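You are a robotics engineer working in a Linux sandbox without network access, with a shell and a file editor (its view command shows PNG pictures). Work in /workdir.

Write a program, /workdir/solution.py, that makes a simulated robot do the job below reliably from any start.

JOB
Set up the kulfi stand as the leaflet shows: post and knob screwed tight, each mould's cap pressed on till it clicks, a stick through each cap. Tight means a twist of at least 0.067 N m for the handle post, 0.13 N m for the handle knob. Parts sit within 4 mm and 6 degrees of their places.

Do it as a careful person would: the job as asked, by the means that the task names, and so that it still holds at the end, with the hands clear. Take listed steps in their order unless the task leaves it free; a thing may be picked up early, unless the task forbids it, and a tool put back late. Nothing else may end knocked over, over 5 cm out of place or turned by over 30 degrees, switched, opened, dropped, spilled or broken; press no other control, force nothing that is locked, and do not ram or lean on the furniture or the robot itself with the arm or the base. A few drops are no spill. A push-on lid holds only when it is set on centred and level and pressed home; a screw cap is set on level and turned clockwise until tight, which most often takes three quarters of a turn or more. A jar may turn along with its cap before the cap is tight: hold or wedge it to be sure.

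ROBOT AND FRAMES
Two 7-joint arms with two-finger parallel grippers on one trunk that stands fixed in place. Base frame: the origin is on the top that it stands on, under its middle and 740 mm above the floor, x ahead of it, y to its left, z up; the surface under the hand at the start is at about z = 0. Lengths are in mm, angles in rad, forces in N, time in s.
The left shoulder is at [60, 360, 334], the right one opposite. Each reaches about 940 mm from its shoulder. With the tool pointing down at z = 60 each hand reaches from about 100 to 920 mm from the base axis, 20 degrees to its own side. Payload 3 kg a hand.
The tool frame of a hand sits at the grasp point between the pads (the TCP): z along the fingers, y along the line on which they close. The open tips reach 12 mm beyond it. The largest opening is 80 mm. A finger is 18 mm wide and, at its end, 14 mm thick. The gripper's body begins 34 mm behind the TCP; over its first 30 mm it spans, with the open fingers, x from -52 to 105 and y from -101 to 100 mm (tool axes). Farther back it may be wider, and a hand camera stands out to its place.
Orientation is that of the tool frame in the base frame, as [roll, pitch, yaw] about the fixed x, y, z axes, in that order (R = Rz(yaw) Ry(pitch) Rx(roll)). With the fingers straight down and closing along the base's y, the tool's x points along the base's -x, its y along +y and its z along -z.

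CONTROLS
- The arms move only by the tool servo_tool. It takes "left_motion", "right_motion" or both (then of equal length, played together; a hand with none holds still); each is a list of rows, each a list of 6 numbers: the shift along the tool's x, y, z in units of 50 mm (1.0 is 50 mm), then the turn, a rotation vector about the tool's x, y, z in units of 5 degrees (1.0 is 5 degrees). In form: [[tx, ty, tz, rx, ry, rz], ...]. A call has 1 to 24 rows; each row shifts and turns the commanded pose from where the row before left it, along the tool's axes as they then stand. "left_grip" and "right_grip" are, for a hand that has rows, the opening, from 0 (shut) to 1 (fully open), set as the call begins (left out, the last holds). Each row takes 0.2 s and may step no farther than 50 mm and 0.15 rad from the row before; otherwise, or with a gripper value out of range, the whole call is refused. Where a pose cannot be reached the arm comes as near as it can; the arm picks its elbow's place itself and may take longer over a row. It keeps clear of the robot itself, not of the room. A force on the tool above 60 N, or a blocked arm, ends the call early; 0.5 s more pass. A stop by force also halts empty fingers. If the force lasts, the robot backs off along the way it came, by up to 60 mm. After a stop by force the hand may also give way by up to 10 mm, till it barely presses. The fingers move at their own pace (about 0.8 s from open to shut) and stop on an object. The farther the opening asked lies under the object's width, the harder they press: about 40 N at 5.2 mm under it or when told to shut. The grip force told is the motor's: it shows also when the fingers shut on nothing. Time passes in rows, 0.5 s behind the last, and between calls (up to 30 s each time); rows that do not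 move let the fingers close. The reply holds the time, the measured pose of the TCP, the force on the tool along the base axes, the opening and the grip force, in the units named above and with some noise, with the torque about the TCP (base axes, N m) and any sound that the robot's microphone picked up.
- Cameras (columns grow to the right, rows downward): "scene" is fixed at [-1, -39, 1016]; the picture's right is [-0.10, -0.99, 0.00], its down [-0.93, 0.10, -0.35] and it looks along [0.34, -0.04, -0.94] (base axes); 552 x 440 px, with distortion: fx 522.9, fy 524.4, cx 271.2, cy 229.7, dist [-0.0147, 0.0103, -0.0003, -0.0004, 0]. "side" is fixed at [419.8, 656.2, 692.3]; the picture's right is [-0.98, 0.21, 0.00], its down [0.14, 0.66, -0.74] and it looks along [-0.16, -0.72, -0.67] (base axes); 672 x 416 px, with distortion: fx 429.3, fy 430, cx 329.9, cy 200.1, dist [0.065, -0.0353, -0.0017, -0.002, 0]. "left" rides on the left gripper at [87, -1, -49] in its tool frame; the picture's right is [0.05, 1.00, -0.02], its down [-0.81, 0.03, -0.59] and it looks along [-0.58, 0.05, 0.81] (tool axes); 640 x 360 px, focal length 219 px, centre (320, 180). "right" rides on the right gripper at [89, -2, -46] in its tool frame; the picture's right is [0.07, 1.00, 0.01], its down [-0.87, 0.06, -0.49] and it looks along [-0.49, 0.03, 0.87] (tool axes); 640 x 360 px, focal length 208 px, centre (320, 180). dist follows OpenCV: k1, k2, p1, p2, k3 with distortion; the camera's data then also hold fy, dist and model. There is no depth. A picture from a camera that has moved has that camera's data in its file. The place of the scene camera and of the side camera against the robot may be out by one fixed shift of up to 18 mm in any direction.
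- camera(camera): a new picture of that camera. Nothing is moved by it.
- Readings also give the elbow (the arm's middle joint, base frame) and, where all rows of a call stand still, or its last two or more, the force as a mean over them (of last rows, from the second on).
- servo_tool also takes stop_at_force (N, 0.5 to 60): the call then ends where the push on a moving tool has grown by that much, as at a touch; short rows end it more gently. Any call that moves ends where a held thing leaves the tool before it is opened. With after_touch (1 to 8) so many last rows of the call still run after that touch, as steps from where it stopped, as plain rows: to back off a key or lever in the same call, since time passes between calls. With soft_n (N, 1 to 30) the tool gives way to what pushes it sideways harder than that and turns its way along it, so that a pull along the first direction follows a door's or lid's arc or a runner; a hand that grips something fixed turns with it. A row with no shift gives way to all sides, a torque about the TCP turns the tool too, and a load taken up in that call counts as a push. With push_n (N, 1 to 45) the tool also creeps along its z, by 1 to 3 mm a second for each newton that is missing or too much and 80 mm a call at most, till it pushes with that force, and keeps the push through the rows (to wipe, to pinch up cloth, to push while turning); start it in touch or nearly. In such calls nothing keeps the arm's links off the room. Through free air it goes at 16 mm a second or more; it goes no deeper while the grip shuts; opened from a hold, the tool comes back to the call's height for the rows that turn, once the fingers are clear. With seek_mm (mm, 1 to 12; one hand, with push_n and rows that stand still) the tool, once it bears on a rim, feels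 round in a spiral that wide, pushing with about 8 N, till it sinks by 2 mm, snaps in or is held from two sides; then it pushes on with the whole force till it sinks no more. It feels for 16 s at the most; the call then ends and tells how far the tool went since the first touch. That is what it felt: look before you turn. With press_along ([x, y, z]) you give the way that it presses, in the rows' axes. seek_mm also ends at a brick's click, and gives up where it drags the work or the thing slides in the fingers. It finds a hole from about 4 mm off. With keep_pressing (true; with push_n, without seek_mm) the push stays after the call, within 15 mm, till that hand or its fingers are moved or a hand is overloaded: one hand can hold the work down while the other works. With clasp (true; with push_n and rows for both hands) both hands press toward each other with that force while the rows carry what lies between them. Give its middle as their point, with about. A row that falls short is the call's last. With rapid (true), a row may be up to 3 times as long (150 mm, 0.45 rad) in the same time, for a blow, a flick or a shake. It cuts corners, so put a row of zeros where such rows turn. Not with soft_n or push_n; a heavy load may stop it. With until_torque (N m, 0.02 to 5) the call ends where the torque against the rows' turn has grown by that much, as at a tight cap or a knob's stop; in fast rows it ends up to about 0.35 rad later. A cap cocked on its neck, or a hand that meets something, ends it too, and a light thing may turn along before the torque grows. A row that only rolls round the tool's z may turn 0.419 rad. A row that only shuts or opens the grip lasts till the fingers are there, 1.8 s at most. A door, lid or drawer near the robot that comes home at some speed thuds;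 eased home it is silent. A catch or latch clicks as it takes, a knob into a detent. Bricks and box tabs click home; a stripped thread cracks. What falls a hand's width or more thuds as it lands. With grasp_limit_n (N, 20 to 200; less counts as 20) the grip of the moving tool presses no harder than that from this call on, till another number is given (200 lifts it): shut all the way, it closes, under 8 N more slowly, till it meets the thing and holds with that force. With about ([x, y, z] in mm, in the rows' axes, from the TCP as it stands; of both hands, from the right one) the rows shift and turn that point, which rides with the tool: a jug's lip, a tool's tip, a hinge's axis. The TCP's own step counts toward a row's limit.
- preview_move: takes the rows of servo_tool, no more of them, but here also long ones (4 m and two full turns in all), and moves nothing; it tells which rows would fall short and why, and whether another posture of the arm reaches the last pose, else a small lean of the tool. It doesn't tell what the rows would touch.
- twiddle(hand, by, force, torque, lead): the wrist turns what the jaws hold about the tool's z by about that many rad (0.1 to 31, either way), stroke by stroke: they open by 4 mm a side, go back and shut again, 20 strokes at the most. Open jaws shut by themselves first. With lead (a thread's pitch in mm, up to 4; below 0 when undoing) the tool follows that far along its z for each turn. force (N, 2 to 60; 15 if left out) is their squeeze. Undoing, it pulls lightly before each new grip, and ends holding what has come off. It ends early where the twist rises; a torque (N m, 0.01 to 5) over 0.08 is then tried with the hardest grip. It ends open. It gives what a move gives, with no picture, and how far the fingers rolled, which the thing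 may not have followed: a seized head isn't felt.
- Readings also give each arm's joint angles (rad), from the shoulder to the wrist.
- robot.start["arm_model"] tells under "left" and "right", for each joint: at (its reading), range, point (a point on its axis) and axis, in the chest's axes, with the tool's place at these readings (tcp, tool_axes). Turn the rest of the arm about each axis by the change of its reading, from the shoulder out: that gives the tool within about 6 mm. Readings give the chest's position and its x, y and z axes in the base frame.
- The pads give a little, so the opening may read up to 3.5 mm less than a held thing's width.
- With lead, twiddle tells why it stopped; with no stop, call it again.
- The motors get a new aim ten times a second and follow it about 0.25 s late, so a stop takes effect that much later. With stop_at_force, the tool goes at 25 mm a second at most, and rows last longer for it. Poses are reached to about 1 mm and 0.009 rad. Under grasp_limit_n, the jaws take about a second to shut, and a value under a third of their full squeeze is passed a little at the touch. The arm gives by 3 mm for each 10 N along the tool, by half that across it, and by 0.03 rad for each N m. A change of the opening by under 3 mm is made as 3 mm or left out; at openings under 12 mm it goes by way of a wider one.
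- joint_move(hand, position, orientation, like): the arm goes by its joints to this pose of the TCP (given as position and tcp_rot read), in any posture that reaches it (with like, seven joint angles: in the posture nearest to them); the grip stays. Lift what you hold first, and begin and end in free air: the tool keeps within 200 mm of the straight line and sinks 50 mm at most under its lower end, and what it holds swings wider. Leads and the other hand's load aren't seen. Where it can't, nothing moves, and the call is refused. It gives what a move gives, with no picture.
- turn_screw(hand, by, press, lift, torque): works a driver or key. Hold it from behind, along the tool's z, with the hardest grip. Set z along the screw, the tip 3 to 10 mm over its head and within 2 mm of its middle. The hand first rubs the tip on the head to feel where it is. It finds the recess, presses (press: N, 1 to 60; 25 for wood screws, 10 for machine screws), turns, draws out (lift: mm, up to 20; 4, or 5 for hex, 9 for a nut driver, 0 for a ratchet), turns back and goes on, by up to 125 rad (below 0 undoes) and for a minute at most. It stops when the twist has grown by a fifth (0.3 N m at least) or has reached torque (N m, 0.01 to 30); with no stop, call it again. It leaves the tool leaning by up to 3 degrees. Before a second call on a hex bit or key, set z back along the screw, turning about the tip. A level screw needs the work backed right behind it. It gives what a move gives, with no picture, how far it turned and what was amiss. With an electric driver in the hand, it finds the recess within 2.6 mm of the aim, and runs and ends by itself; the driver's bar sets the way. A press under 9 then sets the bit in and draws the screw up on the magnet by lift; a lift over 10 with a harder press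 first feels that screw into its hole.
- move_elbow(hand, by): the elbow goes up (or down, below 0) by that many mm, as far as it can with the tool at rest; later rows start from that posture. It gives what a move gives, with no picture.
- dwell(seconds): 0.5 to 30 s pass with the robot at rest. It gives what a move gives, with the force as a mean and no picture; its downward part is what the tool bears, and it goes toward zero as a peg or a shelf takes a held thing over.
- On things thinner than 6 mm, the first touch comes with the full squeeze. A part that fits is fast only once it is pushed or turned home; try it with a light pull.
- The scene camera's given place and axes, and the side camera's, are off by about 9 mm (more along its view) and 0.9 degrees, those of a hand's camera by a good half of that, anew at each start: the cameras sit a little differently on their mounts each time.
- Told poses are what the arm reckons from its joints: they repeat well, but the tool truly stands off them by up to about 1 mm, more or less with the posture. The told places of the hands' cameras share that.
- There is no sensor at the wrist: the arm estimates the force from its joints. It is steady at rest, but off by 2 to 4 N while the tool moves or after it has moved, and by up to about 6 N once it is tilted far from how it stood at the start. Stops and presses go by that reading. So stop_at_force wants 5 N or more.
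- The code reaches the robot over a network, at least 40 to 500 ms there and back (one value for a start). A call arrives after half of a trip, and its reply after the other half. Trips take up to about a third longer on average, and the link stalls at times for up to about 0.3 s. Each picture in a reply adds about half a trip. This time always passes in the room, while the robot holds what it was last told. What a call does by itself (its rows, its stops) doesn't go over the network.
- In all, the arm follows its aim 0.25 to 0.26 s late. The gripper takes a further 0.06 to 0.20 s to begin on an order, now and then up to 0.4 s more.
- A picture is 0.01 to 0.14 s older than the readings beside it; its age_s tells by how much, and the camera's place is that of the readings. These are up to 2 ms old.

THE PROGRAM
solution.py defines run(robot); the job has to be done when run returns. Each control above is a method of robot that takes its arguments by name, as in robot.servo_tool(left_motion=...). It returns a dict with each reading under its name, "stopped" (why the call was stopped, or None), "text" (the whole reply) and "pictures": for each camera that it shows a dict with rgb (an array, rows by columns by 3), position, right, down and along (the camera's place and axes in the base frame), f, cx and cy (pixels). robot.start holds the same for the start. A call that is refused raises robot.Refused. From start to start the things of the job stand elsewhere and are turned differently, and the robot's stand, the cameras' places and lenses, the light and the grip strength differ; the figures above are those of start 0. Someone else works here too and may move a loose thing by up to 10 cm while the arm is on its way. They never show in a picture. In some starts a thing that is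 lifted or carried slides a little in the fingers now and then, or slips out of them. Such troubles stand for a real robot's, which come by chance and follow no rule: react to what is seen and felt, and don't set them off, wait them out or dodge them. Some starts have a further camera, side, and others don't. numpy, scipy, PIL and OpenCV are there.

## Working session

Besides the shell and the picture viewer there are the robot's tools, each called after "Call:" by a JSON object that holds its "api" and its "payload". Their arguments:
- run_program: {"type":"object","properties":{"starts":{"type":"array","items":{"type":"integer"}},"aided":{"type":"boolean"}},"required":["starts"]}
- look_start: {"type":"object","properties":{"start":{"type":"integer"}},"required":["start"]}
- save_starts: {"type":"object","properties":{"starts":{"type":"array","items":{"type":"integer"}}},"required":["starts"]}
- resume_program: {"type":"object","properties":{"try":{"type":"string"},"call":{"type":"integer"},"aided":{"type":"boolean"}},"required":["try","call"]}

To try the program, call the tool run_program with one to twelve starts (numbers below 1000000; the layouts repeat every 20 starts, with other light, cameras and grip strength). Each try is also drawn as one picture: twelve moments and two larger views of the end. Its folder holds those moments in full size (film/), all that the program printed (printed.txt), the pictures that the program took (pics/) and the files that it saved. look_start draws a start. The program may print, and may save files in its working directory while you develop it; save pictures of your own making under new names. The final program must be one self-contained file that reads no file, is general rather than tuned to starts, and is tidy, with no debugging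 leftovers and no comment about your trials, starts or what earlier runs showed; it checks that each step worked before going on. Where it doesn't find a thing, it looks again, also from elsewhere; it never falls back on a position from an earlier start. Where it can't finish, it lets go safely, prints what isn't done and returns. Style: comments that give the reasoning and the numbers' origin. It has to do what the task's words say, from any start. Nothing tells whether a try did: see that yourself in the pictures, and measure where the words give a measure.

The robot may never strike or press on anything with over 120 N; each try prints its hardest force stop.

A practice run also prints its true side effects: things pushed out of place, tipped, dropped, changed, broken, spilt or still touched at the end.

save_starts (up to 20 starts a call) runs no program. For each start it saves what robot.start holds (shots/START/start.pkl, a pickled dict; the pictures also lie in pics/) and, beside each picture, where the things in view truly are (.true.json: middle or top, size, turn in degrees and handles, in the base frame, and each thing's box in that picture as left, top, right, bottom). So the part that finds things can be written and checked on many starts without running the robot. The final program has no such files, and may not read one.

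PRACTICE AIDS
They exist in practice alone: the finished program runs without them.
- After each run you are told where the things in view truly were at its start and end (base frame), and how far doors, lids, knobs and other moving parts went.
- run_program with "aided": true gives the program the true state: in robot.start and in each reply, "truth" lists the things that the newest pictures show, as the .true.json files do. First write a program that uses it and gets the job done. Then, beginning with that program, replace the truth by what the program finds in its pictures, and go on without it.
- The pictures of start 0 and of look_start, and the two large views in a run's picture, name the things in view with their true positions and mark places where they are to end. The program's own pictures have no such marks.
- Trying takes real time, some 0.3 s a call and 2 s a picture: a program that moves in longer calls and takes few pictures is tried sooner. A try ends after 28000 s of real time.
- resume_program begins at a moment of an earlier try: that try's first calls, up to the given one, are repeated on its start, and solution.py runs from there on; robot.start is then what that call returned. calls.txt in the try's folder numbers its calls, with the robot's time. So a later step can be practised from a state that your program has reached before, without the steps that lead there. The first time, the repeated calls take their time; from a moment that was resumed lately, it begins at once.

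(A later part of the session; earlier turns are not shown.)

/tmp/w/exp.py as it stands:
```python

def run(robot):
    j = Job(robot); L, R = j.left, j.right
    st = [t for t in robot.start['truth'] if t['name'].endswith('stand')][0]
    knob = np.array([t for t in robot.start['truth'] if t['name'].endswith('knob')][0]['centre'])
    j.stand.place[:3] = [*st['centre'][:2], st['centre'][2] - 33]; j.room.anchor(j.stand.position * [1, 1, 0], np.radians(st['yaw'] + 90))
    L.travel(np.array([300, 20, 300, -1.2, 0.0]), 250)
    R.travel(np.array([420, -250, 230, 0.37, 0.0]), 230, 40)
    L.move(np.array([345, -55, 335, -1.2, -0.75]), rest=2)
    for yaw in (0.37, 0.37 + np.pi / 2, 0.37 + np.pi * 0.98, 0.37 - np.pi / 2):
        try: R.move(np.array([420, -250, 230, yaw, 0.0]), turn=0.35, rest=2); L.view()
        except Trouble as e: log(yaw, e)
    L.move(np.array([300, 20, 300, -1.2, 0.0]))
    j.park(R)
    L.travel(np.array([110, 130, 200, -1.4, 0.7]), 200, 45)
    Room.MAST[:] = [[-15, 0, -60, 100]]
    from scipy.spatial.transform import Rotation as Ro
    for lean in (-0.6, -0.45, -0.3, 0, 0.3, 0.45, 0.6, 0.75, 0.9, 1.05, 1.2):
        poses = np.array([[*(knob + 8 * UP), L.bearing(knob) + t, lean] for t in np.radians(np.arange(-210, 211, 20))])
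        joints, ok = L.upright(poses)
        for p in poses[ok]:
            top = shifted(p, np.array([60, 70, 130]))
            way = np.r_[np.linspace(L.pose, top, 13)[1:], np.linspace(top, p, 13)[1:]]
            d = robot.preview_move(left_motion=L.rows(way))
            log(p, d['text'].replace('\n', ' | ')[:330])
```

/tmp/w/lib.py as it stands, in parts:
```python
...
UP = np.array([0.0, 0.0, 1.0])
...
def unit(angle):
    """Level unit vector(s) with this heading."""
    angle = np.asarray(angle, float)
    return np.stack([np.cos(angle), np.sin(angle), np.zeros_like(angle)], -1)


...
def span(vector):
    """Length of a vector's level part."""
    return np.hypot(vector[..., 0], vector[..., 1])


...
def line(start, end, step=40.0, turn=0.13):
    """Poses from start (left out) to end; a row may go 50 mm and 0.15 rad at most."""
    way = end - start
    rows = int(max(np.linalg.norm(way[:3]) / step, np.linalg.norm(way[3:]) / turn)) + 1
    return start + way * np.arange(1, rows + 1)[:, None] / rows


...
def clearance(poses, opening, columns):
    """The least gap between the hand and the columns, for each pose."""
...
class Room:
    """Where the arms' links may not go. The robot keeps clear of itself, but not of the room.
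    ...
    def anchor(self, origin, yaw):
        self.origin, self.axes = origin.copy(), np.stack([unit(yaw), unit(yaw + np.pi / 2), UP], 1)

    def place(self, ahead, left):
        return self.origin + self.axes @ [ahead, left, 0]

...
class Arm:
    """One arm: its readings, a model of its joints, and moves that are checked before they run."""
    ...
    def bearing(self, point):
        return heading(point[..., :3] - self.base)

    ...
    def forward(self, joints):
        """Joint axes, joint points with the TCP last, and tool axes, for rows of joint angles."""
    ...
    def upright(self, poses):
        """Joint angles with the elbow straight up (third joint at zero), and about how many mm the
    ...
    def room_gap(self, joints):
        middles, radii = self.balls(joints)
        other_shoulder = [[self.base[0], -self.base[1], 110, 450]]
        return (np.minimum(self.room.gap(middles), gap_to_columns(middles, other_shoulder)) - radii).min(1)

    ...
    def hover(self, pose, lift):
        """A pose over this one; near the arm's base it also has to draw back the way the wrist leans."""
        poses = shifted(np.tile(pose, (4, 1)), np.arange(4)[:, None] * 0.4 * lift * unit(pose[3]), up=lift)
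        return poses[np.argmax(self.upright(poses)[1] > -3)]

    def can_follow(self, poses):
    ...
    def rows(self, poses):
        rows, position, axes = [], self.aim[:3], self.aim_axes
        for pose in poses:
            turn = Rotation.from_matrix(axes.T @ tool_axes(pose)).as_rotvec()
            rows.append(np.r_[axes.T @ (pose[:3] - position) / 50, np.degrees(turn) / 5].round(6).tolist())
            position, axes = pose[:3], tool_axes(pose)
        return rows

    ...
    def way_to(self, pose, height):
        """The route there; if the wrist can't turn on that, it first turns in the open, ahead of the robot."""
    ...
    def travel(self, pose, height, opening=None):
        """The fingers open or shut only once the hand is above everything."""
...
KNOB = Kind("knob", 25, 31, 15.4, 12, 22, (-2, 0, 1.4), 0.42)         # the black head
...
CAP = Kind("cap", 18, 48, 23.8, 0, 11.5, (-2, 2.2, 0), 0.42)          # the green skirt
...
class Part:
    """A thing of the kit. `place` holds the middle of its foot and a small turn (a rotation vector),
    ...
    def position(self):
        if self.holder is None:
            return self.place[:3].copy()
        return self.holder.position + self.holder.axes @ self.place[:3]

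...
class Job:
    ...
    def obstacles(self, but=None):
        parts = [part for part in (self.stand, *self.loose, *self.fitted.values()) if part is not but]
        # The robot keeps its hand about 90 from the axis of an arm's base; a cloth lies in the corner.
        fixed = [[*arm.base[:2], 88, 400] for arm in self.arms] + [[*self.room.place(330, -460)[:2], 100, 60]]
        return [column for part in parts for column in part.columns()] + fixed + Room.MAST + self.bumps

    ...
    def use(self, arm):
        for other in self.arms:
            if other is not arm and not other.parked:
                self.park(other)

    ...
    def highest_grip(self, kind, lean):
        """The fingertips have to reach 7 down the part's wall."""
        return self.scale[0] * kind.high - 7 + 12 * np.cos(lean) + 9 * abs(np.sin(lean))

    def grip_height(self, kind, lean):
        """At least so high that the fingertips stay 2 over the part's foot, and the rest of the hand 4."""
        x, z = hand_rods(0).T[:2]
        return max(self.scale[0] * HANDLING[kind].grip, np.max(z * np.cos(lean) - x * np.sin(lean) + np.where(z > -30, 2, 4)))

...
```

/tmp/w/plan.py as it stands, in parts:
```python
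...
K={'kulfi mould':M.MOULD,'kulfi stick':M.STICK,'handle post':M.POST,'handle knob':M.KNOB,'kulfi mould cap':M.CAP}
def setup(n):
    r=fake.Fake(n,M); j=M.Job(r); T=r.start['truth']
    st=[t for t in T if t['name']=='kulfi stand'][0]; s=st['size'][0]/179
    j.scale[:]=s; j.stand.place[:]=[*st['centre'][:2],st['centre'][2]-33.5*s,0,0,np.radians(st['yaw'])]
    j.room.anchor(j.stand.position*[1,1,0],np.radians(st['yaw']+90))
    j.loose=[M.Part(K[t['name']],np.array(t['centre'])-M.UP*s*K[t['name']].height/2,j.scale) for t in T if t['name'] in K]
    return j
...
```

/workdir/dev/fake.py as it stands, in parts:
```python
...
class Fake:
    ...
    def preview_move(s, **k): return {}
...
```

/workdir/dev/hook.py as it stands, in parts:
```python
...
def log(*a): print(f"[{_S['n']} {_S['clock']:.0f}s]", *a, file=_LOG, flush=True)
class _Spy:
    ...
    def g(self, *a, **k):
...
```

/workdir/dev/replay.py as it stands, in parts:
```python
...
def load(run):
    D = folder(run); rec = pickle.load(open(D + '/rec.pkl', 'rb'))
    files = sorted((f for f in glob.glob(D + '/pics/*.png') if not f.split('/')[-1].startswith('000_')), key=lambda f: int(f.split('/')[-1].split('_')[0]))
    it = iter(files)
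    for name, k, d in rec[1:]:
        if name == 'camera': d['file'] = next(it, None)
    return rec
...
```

```bash
cd /tmp/w; cat > t.py <<'E'
from plan import *
import pickle
L=pickle.load(open('/workdir/dev/layouts.pkl','rb')); CAPS=pickle.load(open('/workdir/dev/caps.pkl','rb'))
for n in map(int,sys.argv[1:]):
    j=setup(n)
    j.loose=[M.Part(K[u['name']],np.r_[u['centre'][:2],j.counter+(8 if u['kind'] in ('stick','mould','post') else 0)],j.scale) for u in L[n] if u['kind'] not in ('stand','cap','post')]
    p=[p for p in j.loose if p.kind is M.KNOB][0]; p.place[2]=[u for u in L[n] if u['kind']=='knob'][0]['centre'][2]-12.5*j.scale[0]
    print(n,p.position,j.scale,[ (q.position[:2]-p.position[:2]).round() for q in j.loose if q.kind is M.MOULD and M.span(q.position-p.position)<150])
    for arm in j.arms:
      for lean in M.LEANS:
        gh=j.grip_height(p.kind,lean); hg=j.highest_grip(p.kind,lean)
        turns=np.radians(np.arange(-210,211,5)); pt=p.position+gh*M.UP
        poses=np.array([[*pt,arm.bearing(pt)+t,lean] for t in turns]); q,sl=arm.upright(poses); g=M.clearance(poses,p.width+12,j.obstacles(p))
        b=np.argmax(np.minimum(sl,g))
        if min(sl[b],g[b])>-12: print('  ',arm.name,lean,f'gh {gh:.1f} hg {hg:.1f}','best turn',turns[b].round(2),'slack',sl[b].round(),'gap',g[b].round(),'n',((sl>0)&(g>0)).sum(),q[b],arm.room_gap(q[b:b+1]).round())
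E
python3 t.py 11 15 9 13 3 6
```

```text
11 [246.   348.     3.57] [0.99] [array([118.,  48.]), array([86.,  2.])]
   left 0.6 gh 20.9 hg 29.9 best turn 0.44 slack 11.0 gap -9.0 n 0 [-0.02  0.19  0.    2.94  0.35  0.61  0.  ] [164.]
   left 0.7 gh 20.9 hg 29.9 best turn -1.57 slack -8.0 gap -6.0 n 0 [ 0.39  0.2   0.    3.   -1.3   0.68  0.08] [169.]
   left 0.8 gh 20.9 hg 29.7 best turn -1.57 slack 4.0 gap -4.0 n 0 [ 0.49  0.25  0.    2.96 -1.21  0.77  0.09] [166.]
   left 0.9 gh 20.9 hg 29.4 best turn -1.57 slack 16.0 gap -3.0 n 0 [ 0.57  0.3   0.    2.92 -1.13  0.86  0.1 ] [163.]
   left 1.0 gh 25.1 hg 28.9 best turn -1.57 slack 27.0 gap -3.0 n 0 [ 0.64  0.34  0.    2.89 -1.04  0.95  0.09] [156.]
   right -0.45 gh 20.9 hg 29.6 best turn 1.48 slack 10.0 gap -2.0 n 0 [ 1.23  1.02  0.    1.31  0.59  0.9  -1.96] [25.]
   right 0.45 gh 20.9 hg 29.6 best turn -0.87 slack -6.0 gap -4.0 n 0 [1.23 1.35 0.   0.65 0.32 1.48 0.71] [9.]
   right 0.6 gh 20.9 hg 29.9 best turn -1.66 slack 2.0 gap -10.0 n 0 [1.2  1.05 0.   1.27 0.74 0.99 1.07] [17.]
15 [-26.    73.    -9.15] [0.97] []
   left -0.15 gh 20.4 hg 27.6 best turn 0.35 slack -6.0 gap -7.0 n 0 [ 1.95  0.39  0.    3.    0.17 -0.38  0.27] [11.]
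   left 1.0 gh 25.1 hg 28.4 best turn -2.18 slack -12.0 gap 3.0 n 0 [ 2.3   0.41  0.    2.8  -1.79  1.01  0.08] [8.]
   right -0.45 gh 20.4 hg 29.1 best turn 2.71 slack -7.0 gap 1.0 n 0 [ 1.72  0.53  0.    2.24  0.23  0.8  -2.95] [8.]
9 [285.   292.     5.78] [0.98] [array([ 44., 127.]), array([40., 39.]), array([ 36., -49.])]
   left 0.1 gh 20.5 hg 27.3 best turn 0.26 slack -8.0 gap -10.0 n 0 [ 0.58  0.2   0.    3.    1.09  0.06 -0.54] [166.]
   left 0.3 gh 20.5 hg 28.6 best turn -1.13 slack -10.0 gap -10.0 n 0 [ 0.21  0.16  0.    2.96 -1.17  0.31 -0.05] [125.]
   left 0.9 gh 20.5 hg 29.0 best turn -2.18 slack -11.0 gap -8.0 n 0 [ 0.77  0.29  0.    2.97 -1.79  0.92  0.14] [124.]
   left 1.0 gh 25.1 hg 28.6 best turn -2.18 slack -6.0 gap -6.0 n 0 [ 0.87  0.32  0.    2.96 -1.7   1.01  0.17] [108.]
   right -0.45 gh 20.5 hg 29.2 best turn -0.87 slack -10.0 gap -7.0 n 0 [ 1.25  0.82  0.    1.73 -0.89  0.45  1.67] [5.]
   right -0.3 gh 20.5 hg 28.6 best turn -1.05 slack -1.0 gap -4.0 n 0 [ 1.26  0.83  0.    1.68 -0.53  0.54  1.52] [14.]
   right -0.15 gh 20.5 hg 27.7 best turn 0.44 slack 16.0 gap -1.0 n 0 [ 1.24  0.82  0.    1.71  0.14  0.48 -0.56] [31.]
   right 0.0 gh 20.5 hg 26.5 best turn 3.32 slack 4.0 gap -1.0 n 0 [ 1.24  0.86  0.    1.59 -0.    0.69 -3.32] [19.]
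   right 0.1 gh 20.5 hg 27.3 best turn 1.83 slack 12.0 gap -0.0 n 0 [ 1.25  0.86  0.    1.61 -0.16  0.66 -1.69] [27.]
   right 0.2 gh 20.5 hg 28.1 best turn 1.83 slack 13.0 gap 5.0 n 3 [ 1.26  0.85  0.    1.62 -0.33  0.65 -1.55] [28.]
   right 0.3 gh 20.5 hg 28.6 best turn 2.09 slack 0.0 gap -3.0 n 0 [ 1.26  0.83  0.    1.68 -0.53  0.54 -1.63] [15.]
   right 0.45 gh 20.5 hg 29.2 best turn 2.27 slack -10.0 gap -7.0 n 0 [ 1.25  0.82  0.    1.73 -0.89  0.45 -1.47] [5.]
13 [199.   414.     6.66] [1.07] [array([132.,  35.])]
   left 0.7 gh 22.4 hg 31.5 best turn -0.09 slack 1.0 gap 0.0 n 2 [-0.35  0.18  0.    2.97 -0.06  0.68  0.  ] [162.]
   left 0.8 gh 22.4 hg 31.3 best turn 1.05 slack -1.0 gap -0.0 n 0 [-0.73  0.22  0.    2.98  0.73  0.76 -0.05] [174.]
   left 0.9 gh 22.4 hg 31.0 best turn 1.05 slack 16.0 gap -0.0 n 0 [-0.79  0.28  0.    2.92  0.66  0.85 -0.05] [174.]
   left 1.0 gh 25.1 hg 30.5 best turn 1.05 slack 33.0 gap -0.0 n 0 [-0.84  0.33  0.    2.87  0.6   0.95 -0.04] [177.]
3 [287.  156.    2.8] [1.06] [array([50., 39.]), array([ 99., -47.]), array([120.,  26.])]
   left -0.45 gh 22.2 hg 30.9 best turn -3.67 slack 38.0 gap -6.0 n 0 [ 0.78  0.28  0.    2.7  -0.36  0.6  -3.27] [137.]
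   left -0.3 gh 22.2 hg 30.4 best turn -1.92 slack 1.0 gap -8.0 n 0 [ 0.77  0.24  0.    2.8   0.99  0.34 -2.86] [126.]
   left -0.15 gh 22.2 hg 29.4 best turn 0.7 slack 0.0 gap 1.0 n 1 [ 0.94  0.31  0.    2.98  0.46 -0.27  0.45] [120.]
   left 0.0 gh 22.2 hg 28.2 best turn 0.7 slack 7.0 gap 1.0 n 1 [ 0.73  0.25  0.    2.95  0.   -0.06  0.7 ] [159.]
   left 0.1 gh 22.2 hg 29.1 best turn -2.44 slack 2.0 gap 3.0 n 3 [ 0.9   0.29  0.    2.97  0.41 -0.19 -2.68] [129.]
   left 0.2 gh 22.2 hg 29.8 best turn -0.7 slack 26.0 gap -3.0 n 0 [ 0.67  0.23  0.    2.84 -0.57  0.25 -0.19] [143.]
   left 0.3 gh 22.2 hg 30.4 best turn -0.61 slack 32.0 gap -4.0 n 0 [ 0.73  0.24  0.    2.79 -0.46  0.39 -0.16] [141.]
   left 0.45 gh 22.2 hg 30.9 best turn -0.52 slack 38.0 gap -6.0 n 0 [ 0.78  0.28  0.    2.7  -0.36  0.6  -0.13] [137.]
   left 0.6 gh 22.2 hg 31.2 best turn -1.48 slack -5.0 gap 4.0 n 0 [ 0.89  0.28  0.    2.74 -1.16  0.64 -0.2 ] [119.]
   left 0.7 gh 22.2 hg 31.2 best turn -1.48 slack 10.0 gap 7.0 n 2 [ 0.96  0.31  0.    2.71 -1.13  0.75 -0.17] [98.]
   left 0.8 gh 22.2 hg 31.0 best turn -1.57 slack 17.0 gap 20.0 n 5 [ 1.02  0.34  0.    2.7  -1.18  0.84 -0.14] [70.]
   left 0.9 gh 22.2 hg 30.7 best turn -1.57 slack 27.0 gap 24.0 n 7 [ 1.08  0.38  0.    2.66 -1.15  0.94 -0.11] [49.]
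   left 1.0 gh 25.1 hg 30.3 best turn -1.48 slack 28.0 gap 18.0 n 8 [ 1.13  0.43  0.    2.6  -1.03  1.05 -0.11] [43.]
   right -0.45 gh 22.2 hg 30.9 best turn -0.17 slack 28.0 gap -8.0 n 0 [ 1.27  0.64  0.    2.33  0.45 -0.29 -0.17] [43.]
   right -0.3 gh 22.2 hg 30.4 best turn -0.7 slack 3.0 gap 2.0 n 6 [ 1.1   0.59  0.    2.18 -0.96  0.22  1.56] [86.]
   right -0.15 gh 22.2 hg 29.4 best turn -1.31 slack 37.0 gap 6.0 n 3 [ 1.16  0.59  0.    2.14 -0.38  0.4   1.66] [94.]
   right 0.0 gh 22.2 hg 28.2 best turn -1.22 slack 60.0 gap 1.0 n 1 [1.16 0.59 0.   2.13 0.   0.42 1.22] [106.]
   right 0.1 gh 22.2 hg 29.1 best turn 1.92 slack 45.0 gap 3.0 n 3 [ 1.15  0.59  0.    2.15 -0.26  0.38 -1.69] [115.]
   right 0.2 gh 22.2 hg 29.8 best turn 2.01 slack 28.0 gap 8.0 n 8 [ 1.15  0.59  0.    2.16 -0.54  0.36 -1.51] [105.]
   right 0.3 gh 22.2 hg 30.4 best turn 1.92 slack 14.0 gap 13.0 n 14 [ 1.16  0.59  0.    2.13 -0.76  0.42 -1.22] [93.]
   right 0.45 gh 22.2 hg 30.9 best turn 1.75 slack 6.0 gap 7.0 n 5 [ 1.21  0.61  0.    2.08 -0.9   0.59 -0.89] [59.]
   right 0.6 gh 22.2 hg 31.2 best turn 1.75 slack 11.0 gap 6.0 n 5 [ 1.26  0.63  0.    2.05 -1.04  0.71 -0.74] [36.]
   right 0.7 gh 22.2 hg 31.2 best turn 1.83 slack 7.0 gap 8.0 n 2 [ 1.29  0.64  0.    2.06 -1.19  0.76 -0.67] [35.]
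   right 0.8 gh 22.2 hg 31.0 best turn 1.83 slack 12.0 gap 8.0 n 2 [ 1.32  0.66  0.    2.04 -1.25  0.85 -0.6 ] [27.]
   right 0.9 gh 22.2 hg 30.7 best turn 1.92 slack 12.0 gap 11.0 n 3 [ 1.35  0.67  0.    2.06 -1.39  0.9  -0.53] [36.]
   right 1.0 gh 25.1 hg 30.3 best turn 1.92 slack 10.0 gap 11.0 n 3 [ 1.38  0.69  0.    2.04 -1.43  1.   -0.48] [32.]
6 [ 92.   466.    -9.66] [0.93] []
   left 0.8 gh 19.6 hg 28.3 best turn 0.0 slack -2.0 gap -11.0 n 0 [-1.28  0.31  0.    2.98 -0.    0.65  0.  ] [162.]
   left 0.9 gh 19.6 hg 28.0 best turn 0.0 slack 18.0 gap -1.0 n 0 [-1.28  0.37  0.    2.92 -0.    0.76  0.  ] [166.]
   left 1.0 gh 25.1 hg 27.6 best turn 0.0 slack 37.0 gap 10.0 n 9 [-1.28  0.4   0.    2.85 -0.    0.88  0.  ] [169.]
```

```bash
cd /workdir; cat dev/bexp; python3 - <<'E'
import pickle,glob
import numpy as np
n=0
for f in sorted(glob.glob('/workdir/runs/0[23]*/rec.pkl')):
    try: R=pickle.load(open(f,'rb'))
    except Exception as e: continue
    for r in R:
        if r[0]=='preview_move' and not isinstance(r[2],str) and any('fall short' in k for k in r[2]):
            n+=1
            if n%12==1: print(f, r[2]['text'][:900]); print()
    if n>50: break
E
ls runs | tail -5; du -sh runs
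```

```text
#!/bin/bash
cd /workdir/dev; { cat p1_motion.py p2_vision.py p3_job.py /tmp/w/exp.py; echo; echo "_HOOKS = r'''"; cat hooks.txt; echo "'''"; cat hook.py; } > ../solution.py; python3 -c "compile(open('../solution.py').read(),'s','exec')"
/workdir/runs/029_start7/rec.pkl left hand would fall short: row 10 (row 10: the arm would meet the other arm; short by 8.0 mm and 0.105 rad; no clear posture reaches the last pose from here; it does with the tool turned by [-0.017, 0.227, 0.14] rad about the base axes)

/workdir/runs/030_start15/rec.pkl left hand would fall short: row 6, 7, 8, 9, 10, 11, 12, 15, 16, 17, 18, 19, 20, 21, 22, 23, 24 (row 6: joint 2, 4 at its end (1 is at the shoulder); short by 8.0 mm and 0.244 rad; no clear posture reaches the last pose from here)

/workdir/runs/030_start15/rec.pkl left hand would fall short: row 9, 10, 11, 12, 13, 14, 15, 16, 17, 18, 19, 20, 21, 22, 23, 24 (row 9: joint 2, 4 at its end (1 is at the shoulder); short by 8.0 mm and 0.14 rad; no clear posture reaches the last pose from here)

/workdir/runs/030_start15/rec.pkl left hand would fall short: row 17, 18, 19, 20, 21, 22, 23, 24 (row 17: the arm would meet the robot's body; short by 9.0 mm and 0.0 rad; no clear posture reaches the last pose from here)

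/workdir/runs/030_start15/rec.pkl left hand would fall short: row 8, 9, 10, 11, 12, 13, 14, 15, 16, 17, 18, 19, 20, 21, 22, 23, 24 (row 8: the arm would meet the robot's body; short by 6.0 mm and 0.07 rad; no clear posture reaches the last pose from here)

/workdir/runs/030_start15/rec.pkl left hand would fall short: row 14, 15, 16, 17, 18, 19, 20, 21, 22, 23, 24 (row 14: the arm would meet the robot's body; short by 13.0 mm and 0.0 rad; no clear posture reaches the last pose from here)

/workdir/runs/030_start15/rec.pkl left hand would fall short: row 7, 8, 9, 10, 11, 12, 13, 14, 15, 16, 17, 18, 19, 20, 21, 22, 23, 24 (row 7: the arm would meet the robot's body; short by 8.0 mm and 0.087 rad; no clear posture reaches the last pose from here)

/workdir/runs/030_start15/rec.pkl left hand would fall short: row 12, 13, 14, 15, 16, 17, 18, 19, 20, 21, 22, 23, 24 (row 12: the arm would meet the robot's body; short by 7.0 mm and 0.052 rad; no clear posture reaches the last pose from here)

028_start30
028_start31
028_start32
029_start7
030_start15
608M	runs
```

```bash
cd /tmp/w; python3 - <<'E'
from plan import *
j=setup(11); a=j.left
print(a.limits.T); q=np.zeros((1,7)); ax,pt,tool=a.forward(q); print(ax[0]); print(pt[0]); print(tool[0])
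E
```

```text
[[-2.86 -1.73 -2.86  0.1  -2.86 -0.58 -3.65]
 [ 2.86  1.73  2.86  3.04  2.86  3.12  2.08]]
[[ 0.  0. -1.]
 [ 0.  1.  0.]
 [ 0. -0. -1.]
 [-0.  1.  0.]
 [ 0.  0. -1.]
 [-0.  1.  0.]
 [ 0.  0. -1.]]
[[  60.    359.7   333.9 ]
 [  60.    359.7   333.9 ]
 [  60.    359.72  649.91]
 [ 142.48  359.71  649.91]
 [  59.88  359.7  1033.9 ]
 [  59.88  359.7  1033.9 ]
 [ -28.09  359.69 1140.89]
 [ -28.11  359.6  1240.89]]
[[ 1.  0. -0.]
 [-0.  1. -0.]
 [ 0.  0.  1.]]
```

View /workdir/shots/11/pics/000_scene.png

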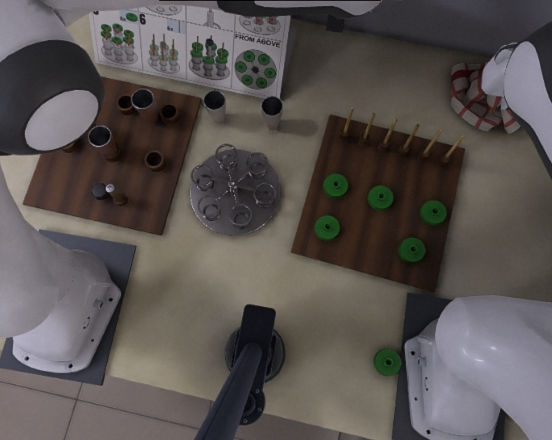

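```bash
cd /tmp/w; python3 - <<'E'
import pickle, numpy as np
L=pickle.load(open('/workdir/dev/layouts.pkl','rb')); CAPS=pickle.load(open('/workdir/dev/caps.pkl','rb'))
D={}
for n in range(20):
    st=[u for u in L[n] if u['kind']=='stand'][0]; k=[u for u in L[n] if u['kind']=='knob'][0]
    D[n]=dict(stand=list(map(float,st['centre'])),knob=list(map(float,k['centre'])),caps=[list(map(float,np.round(c))) for c in CAPS[n]])
open('exp.py','w').write('_D='+repr(D)+r'''
def run(robot):
    job = Job(robot); T = robot.start['truth']
    st = [t for t in T if t['name'] == 'kulfi stand'][0]; s = st['size'][0] / 179
    n = min(_D, key=lambda n: span(np.array(_D[n]['stand']) - st['centre'])); log('layout', n)
    job.scale[:] = s; job.stand.place[:] = [*st['centre'][:2], st['centre'][2] - 33.5 * s, 0, 0, np.radians(st['yaw'])]
    job.room.anchor(job.stand.position * [1, 1, 0], np.radians(st['yaw'] + 90))
    full = Arm.room_gap; out = []
    targets = [('knob', np.array(_D[n]['knob']) - UP * 12.5 * s, KNOB)]
    if n == 11: targets += [('cap', np.r_[min(_D[n]['caps'], key=lambda c: c[0]), job.counter], CAP)]
    for arm in job.arms:
        job.use(arm)
        arm.travel(np.array([*(arm.base + 430 * unit(-0.6 * arm.side))[:2], 230, -0.6 * arm.side, 0.2]), 230, 45)
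        for name, foot, kind in targets:
            for lean in (-0.45, -0.2, 0, 0.2, 0.45, 0.7, 0.9, 1.0):
                pt = foot + job.grip_height(kind, lean) * UP
                poses = np.array([[*pt, arm.bearing(pt) + t, lean] for t in np.radians(np.arange(-210, 211, 15))])
                Arm.room_gap = lambda a, q: np.full(len(q), 99.)
                q, sl = arm.upright(poses)
                Arm.room_gap = full
                g = clearance(poses, 43, [[*a.base[:2], 65, 400] for a in job.arms] + Room.MAST)
                for p, qq, gg in zip(poses[(sl > -5) & (g > -5)], q[(sl > -5) & (g > -5)], g[(sl > -5) & (g > -5)]):
                    h = arm.hover(p, 30); way = np.r_[arm.way_to(h, 200), line(h, p, 12)]
                    way = way[np.unique(np.linspace(0, len(way) - 1, 24).round().astype(int))]
                    try: txt = robot.preview_move(**{arm.name + '_motion': arm.rows(way)})['text']
                    except robot.Refused as e: txt = 'REFUSED ' + str(e)
                    out.append(dict(n=n, what=name, arm=arm.name, pose=p, q=qq, g=gg, way=way, txt=txt, follow=arm.can_follow(way), other=[a.joints for a in job.arms if a is not arm][0]))
    pickle.dump(out, open('prev.pkl', 'wb')); log(len(out))
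''')
E
/workdir/dev/bexp
```

```text
(no output)
```

Call:
{"api": "run_program", "payload": {"starts": [11,15,8,14,6,13], "aided": true}}

```text
start 11: the program ran to its end; ended at 52 s after 188 calls; force stops 0; side effects: none; picture: runs/031_start11/film.png
truly, at the start (base frame, mm): kulfi stand middle [297.0, 95.0, 29.0], turned -96.0 degrees; kulfi mould middle [364.0, 396.0, 46.0], turned -114.0 degrees; kulfi stick middle [445.0, -99.0, 68.0], turned 84.0 degrees; kulfi mould middle [332.0, 350.0, 46.0], turned 45.0 degrees; kulfi stick middle [440.0, -139.0, 68.0], turned 84.0 degrees; kulfi mould middle [420.0, 290.0, 46.0], turned 101.0 degrees; kulfi stick middle [436.0, -178.0, 68.0], turned 84.0 degrees; kulfi mould middle [427.0, 474.0, 46.0], turned -68.0 degrees; kulfi stick middle [432.0, -218.0, 68.0], turned 84.0 degrees; kulfi mould middle [445.0, 158.0, 38.0], turned -122.0 degrees; kulfi stick middle [428.0, -258.0, 68.0], turned 84.0 degrees; kulfi mould middle [452.0, 48.0, 38.0], turned 119.0 degrees; kulfi stick middle [424.0, -297.0, 68.0], turned 84.0 degrees; handle post middle [240.0, 310.0, 46.0], turned 119.0 degrees; handle knob middle [246.0, 348.0, 16.0], turned -125.0 degrees; kulfi mould cap middle [252.0, -94.0, 12.0], turned -134.0 degrees
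truly, at the end (base frame, mm): kulfi stand middle [297.0, 95.0, 29.0], turned -96.0 degrees; kulfi mould middle [364.0, 396.0, 46.0], turned -114.0 degrees; kulfi stick middle [445.0, -99.0, 68.0], turned 84.0 degrees; kulfi mould middle [332.0, 350.0, 46.0], turned 45.0 degrees; kulfi stick middle [440.0, -139.0, 68.0], turned 84.0 degrees; kulfi mould middle [420.0, 290.0, 46.0], turned 101.0 degrees; kulfi stick middle [436.0, -178.0, 68.0], turned 84.0 degrees; kulfi mould middle [427.0, 474.0, 46.0], turned -68.0 degrees; kulfi stick middle [432.0, -218.0, 68.0], turned 84.0 degrees; kulfi mould middle [445.0, 158.0, 38.0], turned -122.0 degrees; kulfi stick middle [428.0, -258.0, 68.0], turned 84.0 degrees; kulfi mould middle [452.0, 48.0, 38.0], turned 119.0 degrees; kulfi stick middle [424.0, -297.0, 68.0], turned 84.0 degrees; handle post middle [240.0, 310.0, 46.0], turned 119.0 degrees; handle knob middle [246.0, 348.0, 16.0], turned -125.0 degrees; kulfi mould cap middle [252.0, -94.0, 12.0], turned -134.0 degrees

start 15: the program ran to its end; ended at 20 s after 26 calls; force stops 0; side effects: none; picture: runs/031_start15/film.png
truly, at the start (base frame, mm): kulfi stand middle [275.0, -72.0, 23.0], turned -59.0 degrees; kulfi mould middle [168.0, 262.0, 40.0], turned -54.0 degrees; kulfi stick middle [479.0, -145.0, 62.0], turned 121.0 degrees; kulfi mould middle [170.0, 168.0, 40.0], turned 41.0 degrees; kulfi stick middle [499.0, -179.0, 62.0], turned 121.0 degrees; kulfi mould middle [250.0, 91.0, 40.0], turned -147.0 degrees; kulfi stick middle [519.0, -212.0, 62.0], turned 121.0 degrees; kulfi mould middle [382.0, 60.0, 32.0], turned -3.0 degrees; kulfi stick middle [539.0, -246.0, 62.0], turned 121.0 degrees; kulfi mould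 middle [257.0, 223.0, 40.0], turned 45.0 degrees; kulfi stick middle [565.0, -290.0, 62.0], turned -149.0 degrees; kulfi mould middle [304.0, 149.0, 40.0], turned 158.0 degrees; kulfi stick middle [579.0, -313.0, 62.0], turned 121.0 degrees; handle post middle [119.0, 84.0, 40.0], turned -138.0 degrees; handle knob middle [-26.0, 73.0, 3.0], turned 36.0 degrees; kulfi mould cap middle [226.0, -364.0, -1.0], turned 145.0 degrees
truly, at the end (base frame, mm): kulfi stand middle [275.0, -72.0, 23.0], turned -59.0 degrees; kulfi mould middle [168.0, 262.0, 40.0], turned -54.0 degrees; kulfi stick middle [479.0, -145.0, 62.0], turned 121.0 degrees; kulfi mould middle [170.0, 168.0, 40.0], turned 41.0 degrees; kulfi stick middle [499.0, -179.0, 62.0], turned 121.0 degrees; kulfi mould middle [250.0, 91.0, 40.0], turned -147.0 degrees; kulfi stick middle [519.0, -212.0, 62.0], turned 121.0 degrees; kulfi mould middle [382.0, 60.0, 32.0], turned -3.0 degrees; kulfi stick middle [539.0, -246.0, 62.0], turned 121.0 degrees; kulfi mould middle [257.0, 223.0, 40.0], turned 45.0 degrees; kulfi stick middle [565.0, -290.0, 62.0], turned -149.0 degrees; kulfi mould middle [304.0, 149.0, 40.0], turned 158.0 degrees; kulfi stick middle [579.0, -313.0, 62.0], turned 121.0 degrees; handle post middle [119.0, 84.0, 40.0], turned -138.0 degrees; handle knob middle [-26.0, 73.0, 3.0], turned 36.0 degrees; kulfi mould cap middle [226.0, -364.0, -1.0], turned 145.0 degrees

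start 8: the program ran to its end; ended at 30 s after 69 calls; force stops 0; side effects: none; picture: runs/031_start8/film.png
truly, at the start (base frame, mm): kulfi stand middle [247.0, -119.0, 27.0], turned -76.0 degrees; kulfi mould middle [186.0, 242.0, 45.0], turned -134.0 degrees; kulfi stick middle [425.0, -242.0, 67.0], turned 104.0 degrees; kulfi mould middle [255.0, 85.0, 45.0], turned -103.0 degrees; kulfi stick middle [435.0, -281.0, 67.0], turned 104.0 degrees; kulfi mould middle [369.0, -40.0, 36.0], turned -22.0 degrees; kulfi stick middle [445.0, -321.0, 67.0], turned 104.0 degrees; kulfi mould middle [322.0, 291.0, 45.0], turned 112.0 degrees; kulfi stick middle [455.0, -360.0, 67.0], turned 104.0 degrees; kulfi mould middle [273.0, 31.0, 45.0], turned 20.0 degrees; kulfi stick middle [465.0, -400.0, 67.0], turned 104.0 degrees; kulfi mould middle [394.0, -113.0, 36.0], turned -71.0 degrees; kulfi stick middle [475.0, -439.0, 67.0], turned 104.0 degrees; handle post middle [129.0, 87.0, 45.0], turned -99.0 degrees; handle knob middle [34.0, 106.0, 6.0], turned -27.0 degrees; kulfi mould cap middle [223.0, -370.0, 10.0], turned 139.0 degrees
truly, at the end (base frame, mm): kulfi stand middle [247.0, -119.0, 27.0], turned -76.0 degrees; kulfi mould middle [186.0, 242.0, 45.0], turned -134.0 degrees; kulfi stick middle [425.0, -242.0, 67.0], turned 104.0 degrees; kulfi mould middle [255.0, 85.0, 45.0], turned -103.0 degrees; kulfi stick middle [435.0, -281.0, 67.0], turned 104.0 degrees; kulfi mould middle [369.0, -40.0, 36.0], turned -22.0 degrees; kulfi stick middle [445.0, -321.0, 67.0], turned 104.0 degrees; kulfi mould middle [322.0, 291.0, 45.0], turned 112.0 degrees; kulfi stick middle [455.0, -360.0, 67.0], turned 104.0 degrees; kulfi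 mould middle [273.0, 31.0, 45.0], turned 20.0 degrees; kulfi stick middle [465.0, -400.0, 67.0], turned 104.0 degrees; kulfi mould middle [394.0, -113.0, 36.0], turned -71.0 degrees; kulfi stick middle [475.0, -439.0, 67.0], turned 104.0 degrees; handle post middle [129.0, 87.0, 45.0], turned -99.0 degrees; handle knob middle [34.0, 106.0, 6.0], turned -27.0 degrees; kulfi mould cap middle [223.0, -370.0, 10.0], turned 139.0 degrees

start 14: the program ran to its end; ended at 54 s after 135 calls; force stops 0; side effects: none; picture: runs/031_start14/film.png
truly, at the start (base frame, mm): kulfi stand middle [303.0, -41.0, 29.0], turned -80.0 degrees; kulfi mould middle [272.0, 305.0, 45.0], turned -124.0 degrees; kulfi stick middle [468.0, -205.0, 67.0], turned 98.0 degrees; kulfi mould middle [448.0, 45.0, 38.0], turned 165.0 degrees; kulfi stick middle [474.0, -244.0, 67.0], turned 98.0 degrees; kulfi mould middle [324.0, 162.0, 45.0], turned 152.0 degrees; kulfi stick middle [479.0, -282.0, 67.0], turned 98.0 degrees; kulfi mould middle [374.0, 319.0, 45.0], turned 67.0 degrees; kulfi stick middle [485.0, -321.0, 67.0], turned 98.0 degrees; kulfi mould middle [348.0, 269.0, 45.0], turned 59.0 degrees; kulfi stick middle [490.0, -360.0, 67.0], turned 98.0 degrees; kulfi mould middle [437.0, 159.0, 45.0], turned 31.0 degrees; kulfi stick middle [496.0, -398.0, 67.0], turned 98.0 degrees; handle post middle [204.0, 162.0, 46.0], turned -171.0 degrees; handle knob middle [27.0, 177.0, 8.0], turned -82.0 degrees; kulfi mould cap middle [195.0, -249.0, 5.0], turned -57.0 degrees
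truly, at the end (base frame, mm): kulfi stand middle [303.0, -41.0, 29.0], turned -80.0 degrees; kulfi mould middle [272.0, 305.0, 45.0], turned -124.0 degrees; kulfi stick middle [468.0, -205.0, 67.0], turned 98.0 degrees; kulfi mould middle [448.0, 45.0, 38.0], turned 165.0 degrees; kulfi stick middle [474.0, -244.0, 67.0], turned 98.0 degrees; kulfi mould middle [324.0, 162.0, 45.0], turned 152.0 degrees; kulfi stick middle [479.0, -282.0, 67.0], turned 98.0 degrees; kulfi mould middle [374.0, 319.0, 45.0], turned 67.0 degrees; kulfi stick middle [485.0, -321.0, 67.0], turned 98.0 degrees; kulfi mould middle [348.0, 269.0, 45.0], turned 59.0 degrees; kulfi stick middle [490.0, -360.0, 67.0], turned 98.0 degrees; kulfi mould middle [437.0, 159.0, 45.0], turned 31.0 degrees; kulfi stick middle [496.0, -398.0, 67.0], turned 98.0 degrees; handle post middle [204.0, 162.0, 46.0], turned -171.0 degrees; handle knob middle [27.0, 177.0, 8.0], turned -82.0 degrees; kulfi mould cap middle [195.0, -249.0, 5.0], turned -57.0 degrees

start 6: the program ran to its end; ended at 21 s after 26 calls; force stops 0; side effects: none; picture: runs/031_start6/film.png
truly, at the start (base frame, mm): kulfi stand middle [285.0, 164.0, 22.0], turned -81.0 degrees; kulfi mould middle [244.0, 452.0, 38.0], turned 150.0 degrees; kulfi stick middle [434.0, 3.0, 59.0], turned 100.0 degrees; kulfi mould middle [409.0, 333.0, 38.0], turned -82.0 degrees; kulfi stick middle [441.0, -34.0, 59.0], turned 100.0 degrees; kulfi mould middle [407.0, 224.0, 30.0], turned 106.0 degrees; kulfi stick middle [447.0, -71.0, 59.0], turned 100.0 degrees; kulfi mould middle [341.0, 521.0, 38.0], turned -139.0 degrees; kulfi stick middle [454.0, -108.0, 59.0], turned 100.0 degrees; kulfi mould middle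 [319.0, 412.0, 38.0], turned -114.0 degrees; kulfi stick middle [460.0, -145.0, 59.0], turned 100.0 degrees; kulfi mould middle [351.0, 322.0, 38.0], turned 152.0 degrees; kulfi stick middle [467.0, -182.0, 59.0], turned 100.0 degrees; handle post middle [188.0, 349.0, 38.0], turned 112.0 degrees; handle knob middle [92.0, 466.0, 2.0], turned -72.0 degrees; kulfi mould cap middle [123.0, -88.0, -1.0], turned -139.0 degrees
truly, at the end (base frame, mm): kulfi stand middle [285.0, 164.0, 22.0], turned -81.0 degrees; kulfi mould middle [244.0, 452.0, 38.0], turned 150.0 degrees; kulfi stick middle [434.0, 3.0, 59.0], turned 100.0 degrees; kulfi mould middle [409.0, 333.0, 38.0], turned -82.0 degrees; kulfi stick middle [441.0, -34.0, 59.0], turned 100.0 degrees; kulfi mould middle [407.0, 224.0, 30.0], turned 106.0 degrees; kulfi stick middle [447.0, -71.0, 59.0], turned 100.0 degrees; kulfi mould middle [341.0, 521.0, 38.0], turned -139.0 degrees; kulfi stick middle [454.0, -108.0, 59.0], turned 100.0 degrees; kulfi mould middle [319.0, 412.0, 38.0], turned -114.0 degrees; kulfi stick middle [460.0, -145.0, 59.0], turned 100.0 degrees; kulfi mould middle [351.0, 322.0, 38.0], turned 152.0 degrees; kulfi stick middle [467.0, -182.0, 59.0], turned 100.0 degrees; handle post middle [188.0, 349.0, 38.0], turned 112.0 degrees; handle knob middle [92.0, 466.0, 2.0], turned -72.0 degrees; kulfi mould cap middle [123.0, -88.0, -1.0], turned -139.0 degrees

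start 13: the program ran to its end; ended at 27 s after 70 calls; force stops 0; side effects: none; picture: runs/031_start13/film.png
truly, at the start (base frame, mm): kulfi stand middle [286.0, 90.0, 34.0], turned -93.0 degrees; kulfi mould middle [331.0, 449.0, 52.0], turned 14.0 degrees; kulfi stick middle [425.0, -76.0, 77.0], turned 87.0 degrees; kulfi mould middle [434.0, 288.0, 52.0], turned 178.0 degrees; kulfi stick middle [422.0, -119.0, 77.0], turned 87.0 degrees; kulfi mould middle [437.0, 73.0, 44.0], turned -166.0 degrees; kulfi stick middle [420.0, -162.0, 77.0], turned 87.0 degrees; kulfi mould middle [415.0, 401.0, 52.0], turned 154.0 degrees; kulfi stick middle [418.0, -205.0, 77.0], turned 87.0 degrees; kulfi mould middle [362.0, 328.0, 52.0], turned -55.0 degrees; kulfi stick middle [415.0, -247.0, 77.0], turned 87.0 degrees; kulfi mould middle [449.0, 177.0, 44.0], turned 172.0 degrees; kulfi stick middle [413.0, -290.0, 77.0], turned 87.0 degrees; handle post middle [226.0, 310.0, 53.0], turned 98.0 degrees; handle knob middle [199.0, 414.0, 20.0], turned 92.0 degrees; kulfi mould cap middle [185.0, -65.0, 17.0], turned 0.0 degrees
truly, at the end (base frame, mm): kulfi stand middle [286.0, 90.0, 34.0], turned -93.0 degrees; kulfi mould middle [331.0, 449.0, 52.0], turned 14.0 degrees; kulfi stick middle [425.0, -76.0, 77.0], turned 87.0 degrees; kulfi mould middle [434.0, 288.0, 52.0], turned 178.0 degrees; kulfi stick middle [422.0, -119.0, 77.0], turned 87.0 degrees; kulfi mould middle [437.0, 73.0, 44.0], turned -166.0 degrees; kulfi stick middle [420.0, -162.0, 77.0], turned 87.0 degrees; kulfi mould middle [415.0, 401.0, 52.0], turned 154.0 degrees; kulfi stick middle [418.0, -205.0, 77.0], turned 87.0 degrees; kulfi mould middle [362.0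, 328.0, 52.0], turned -55.0 degrees; kulfi stick middle [415.0, -247.0, 77.0], turned 87.0 degrees; kulfi mould middle [449.0, 177.0, 44.0], turned 172.0 degrees; kulfi stick middle [413.0, -290.0, 77.0], turned 87.0 degrees; handle post middle [226.0, 310.0, 53.0], turned 98.0 degrees; handle knob middle [199.0, 414.0, 20.0], turned 92.0 degrees; kulfi mould cap middle [185.0, -65.0, 17.0], turned 0.0 degrees
```

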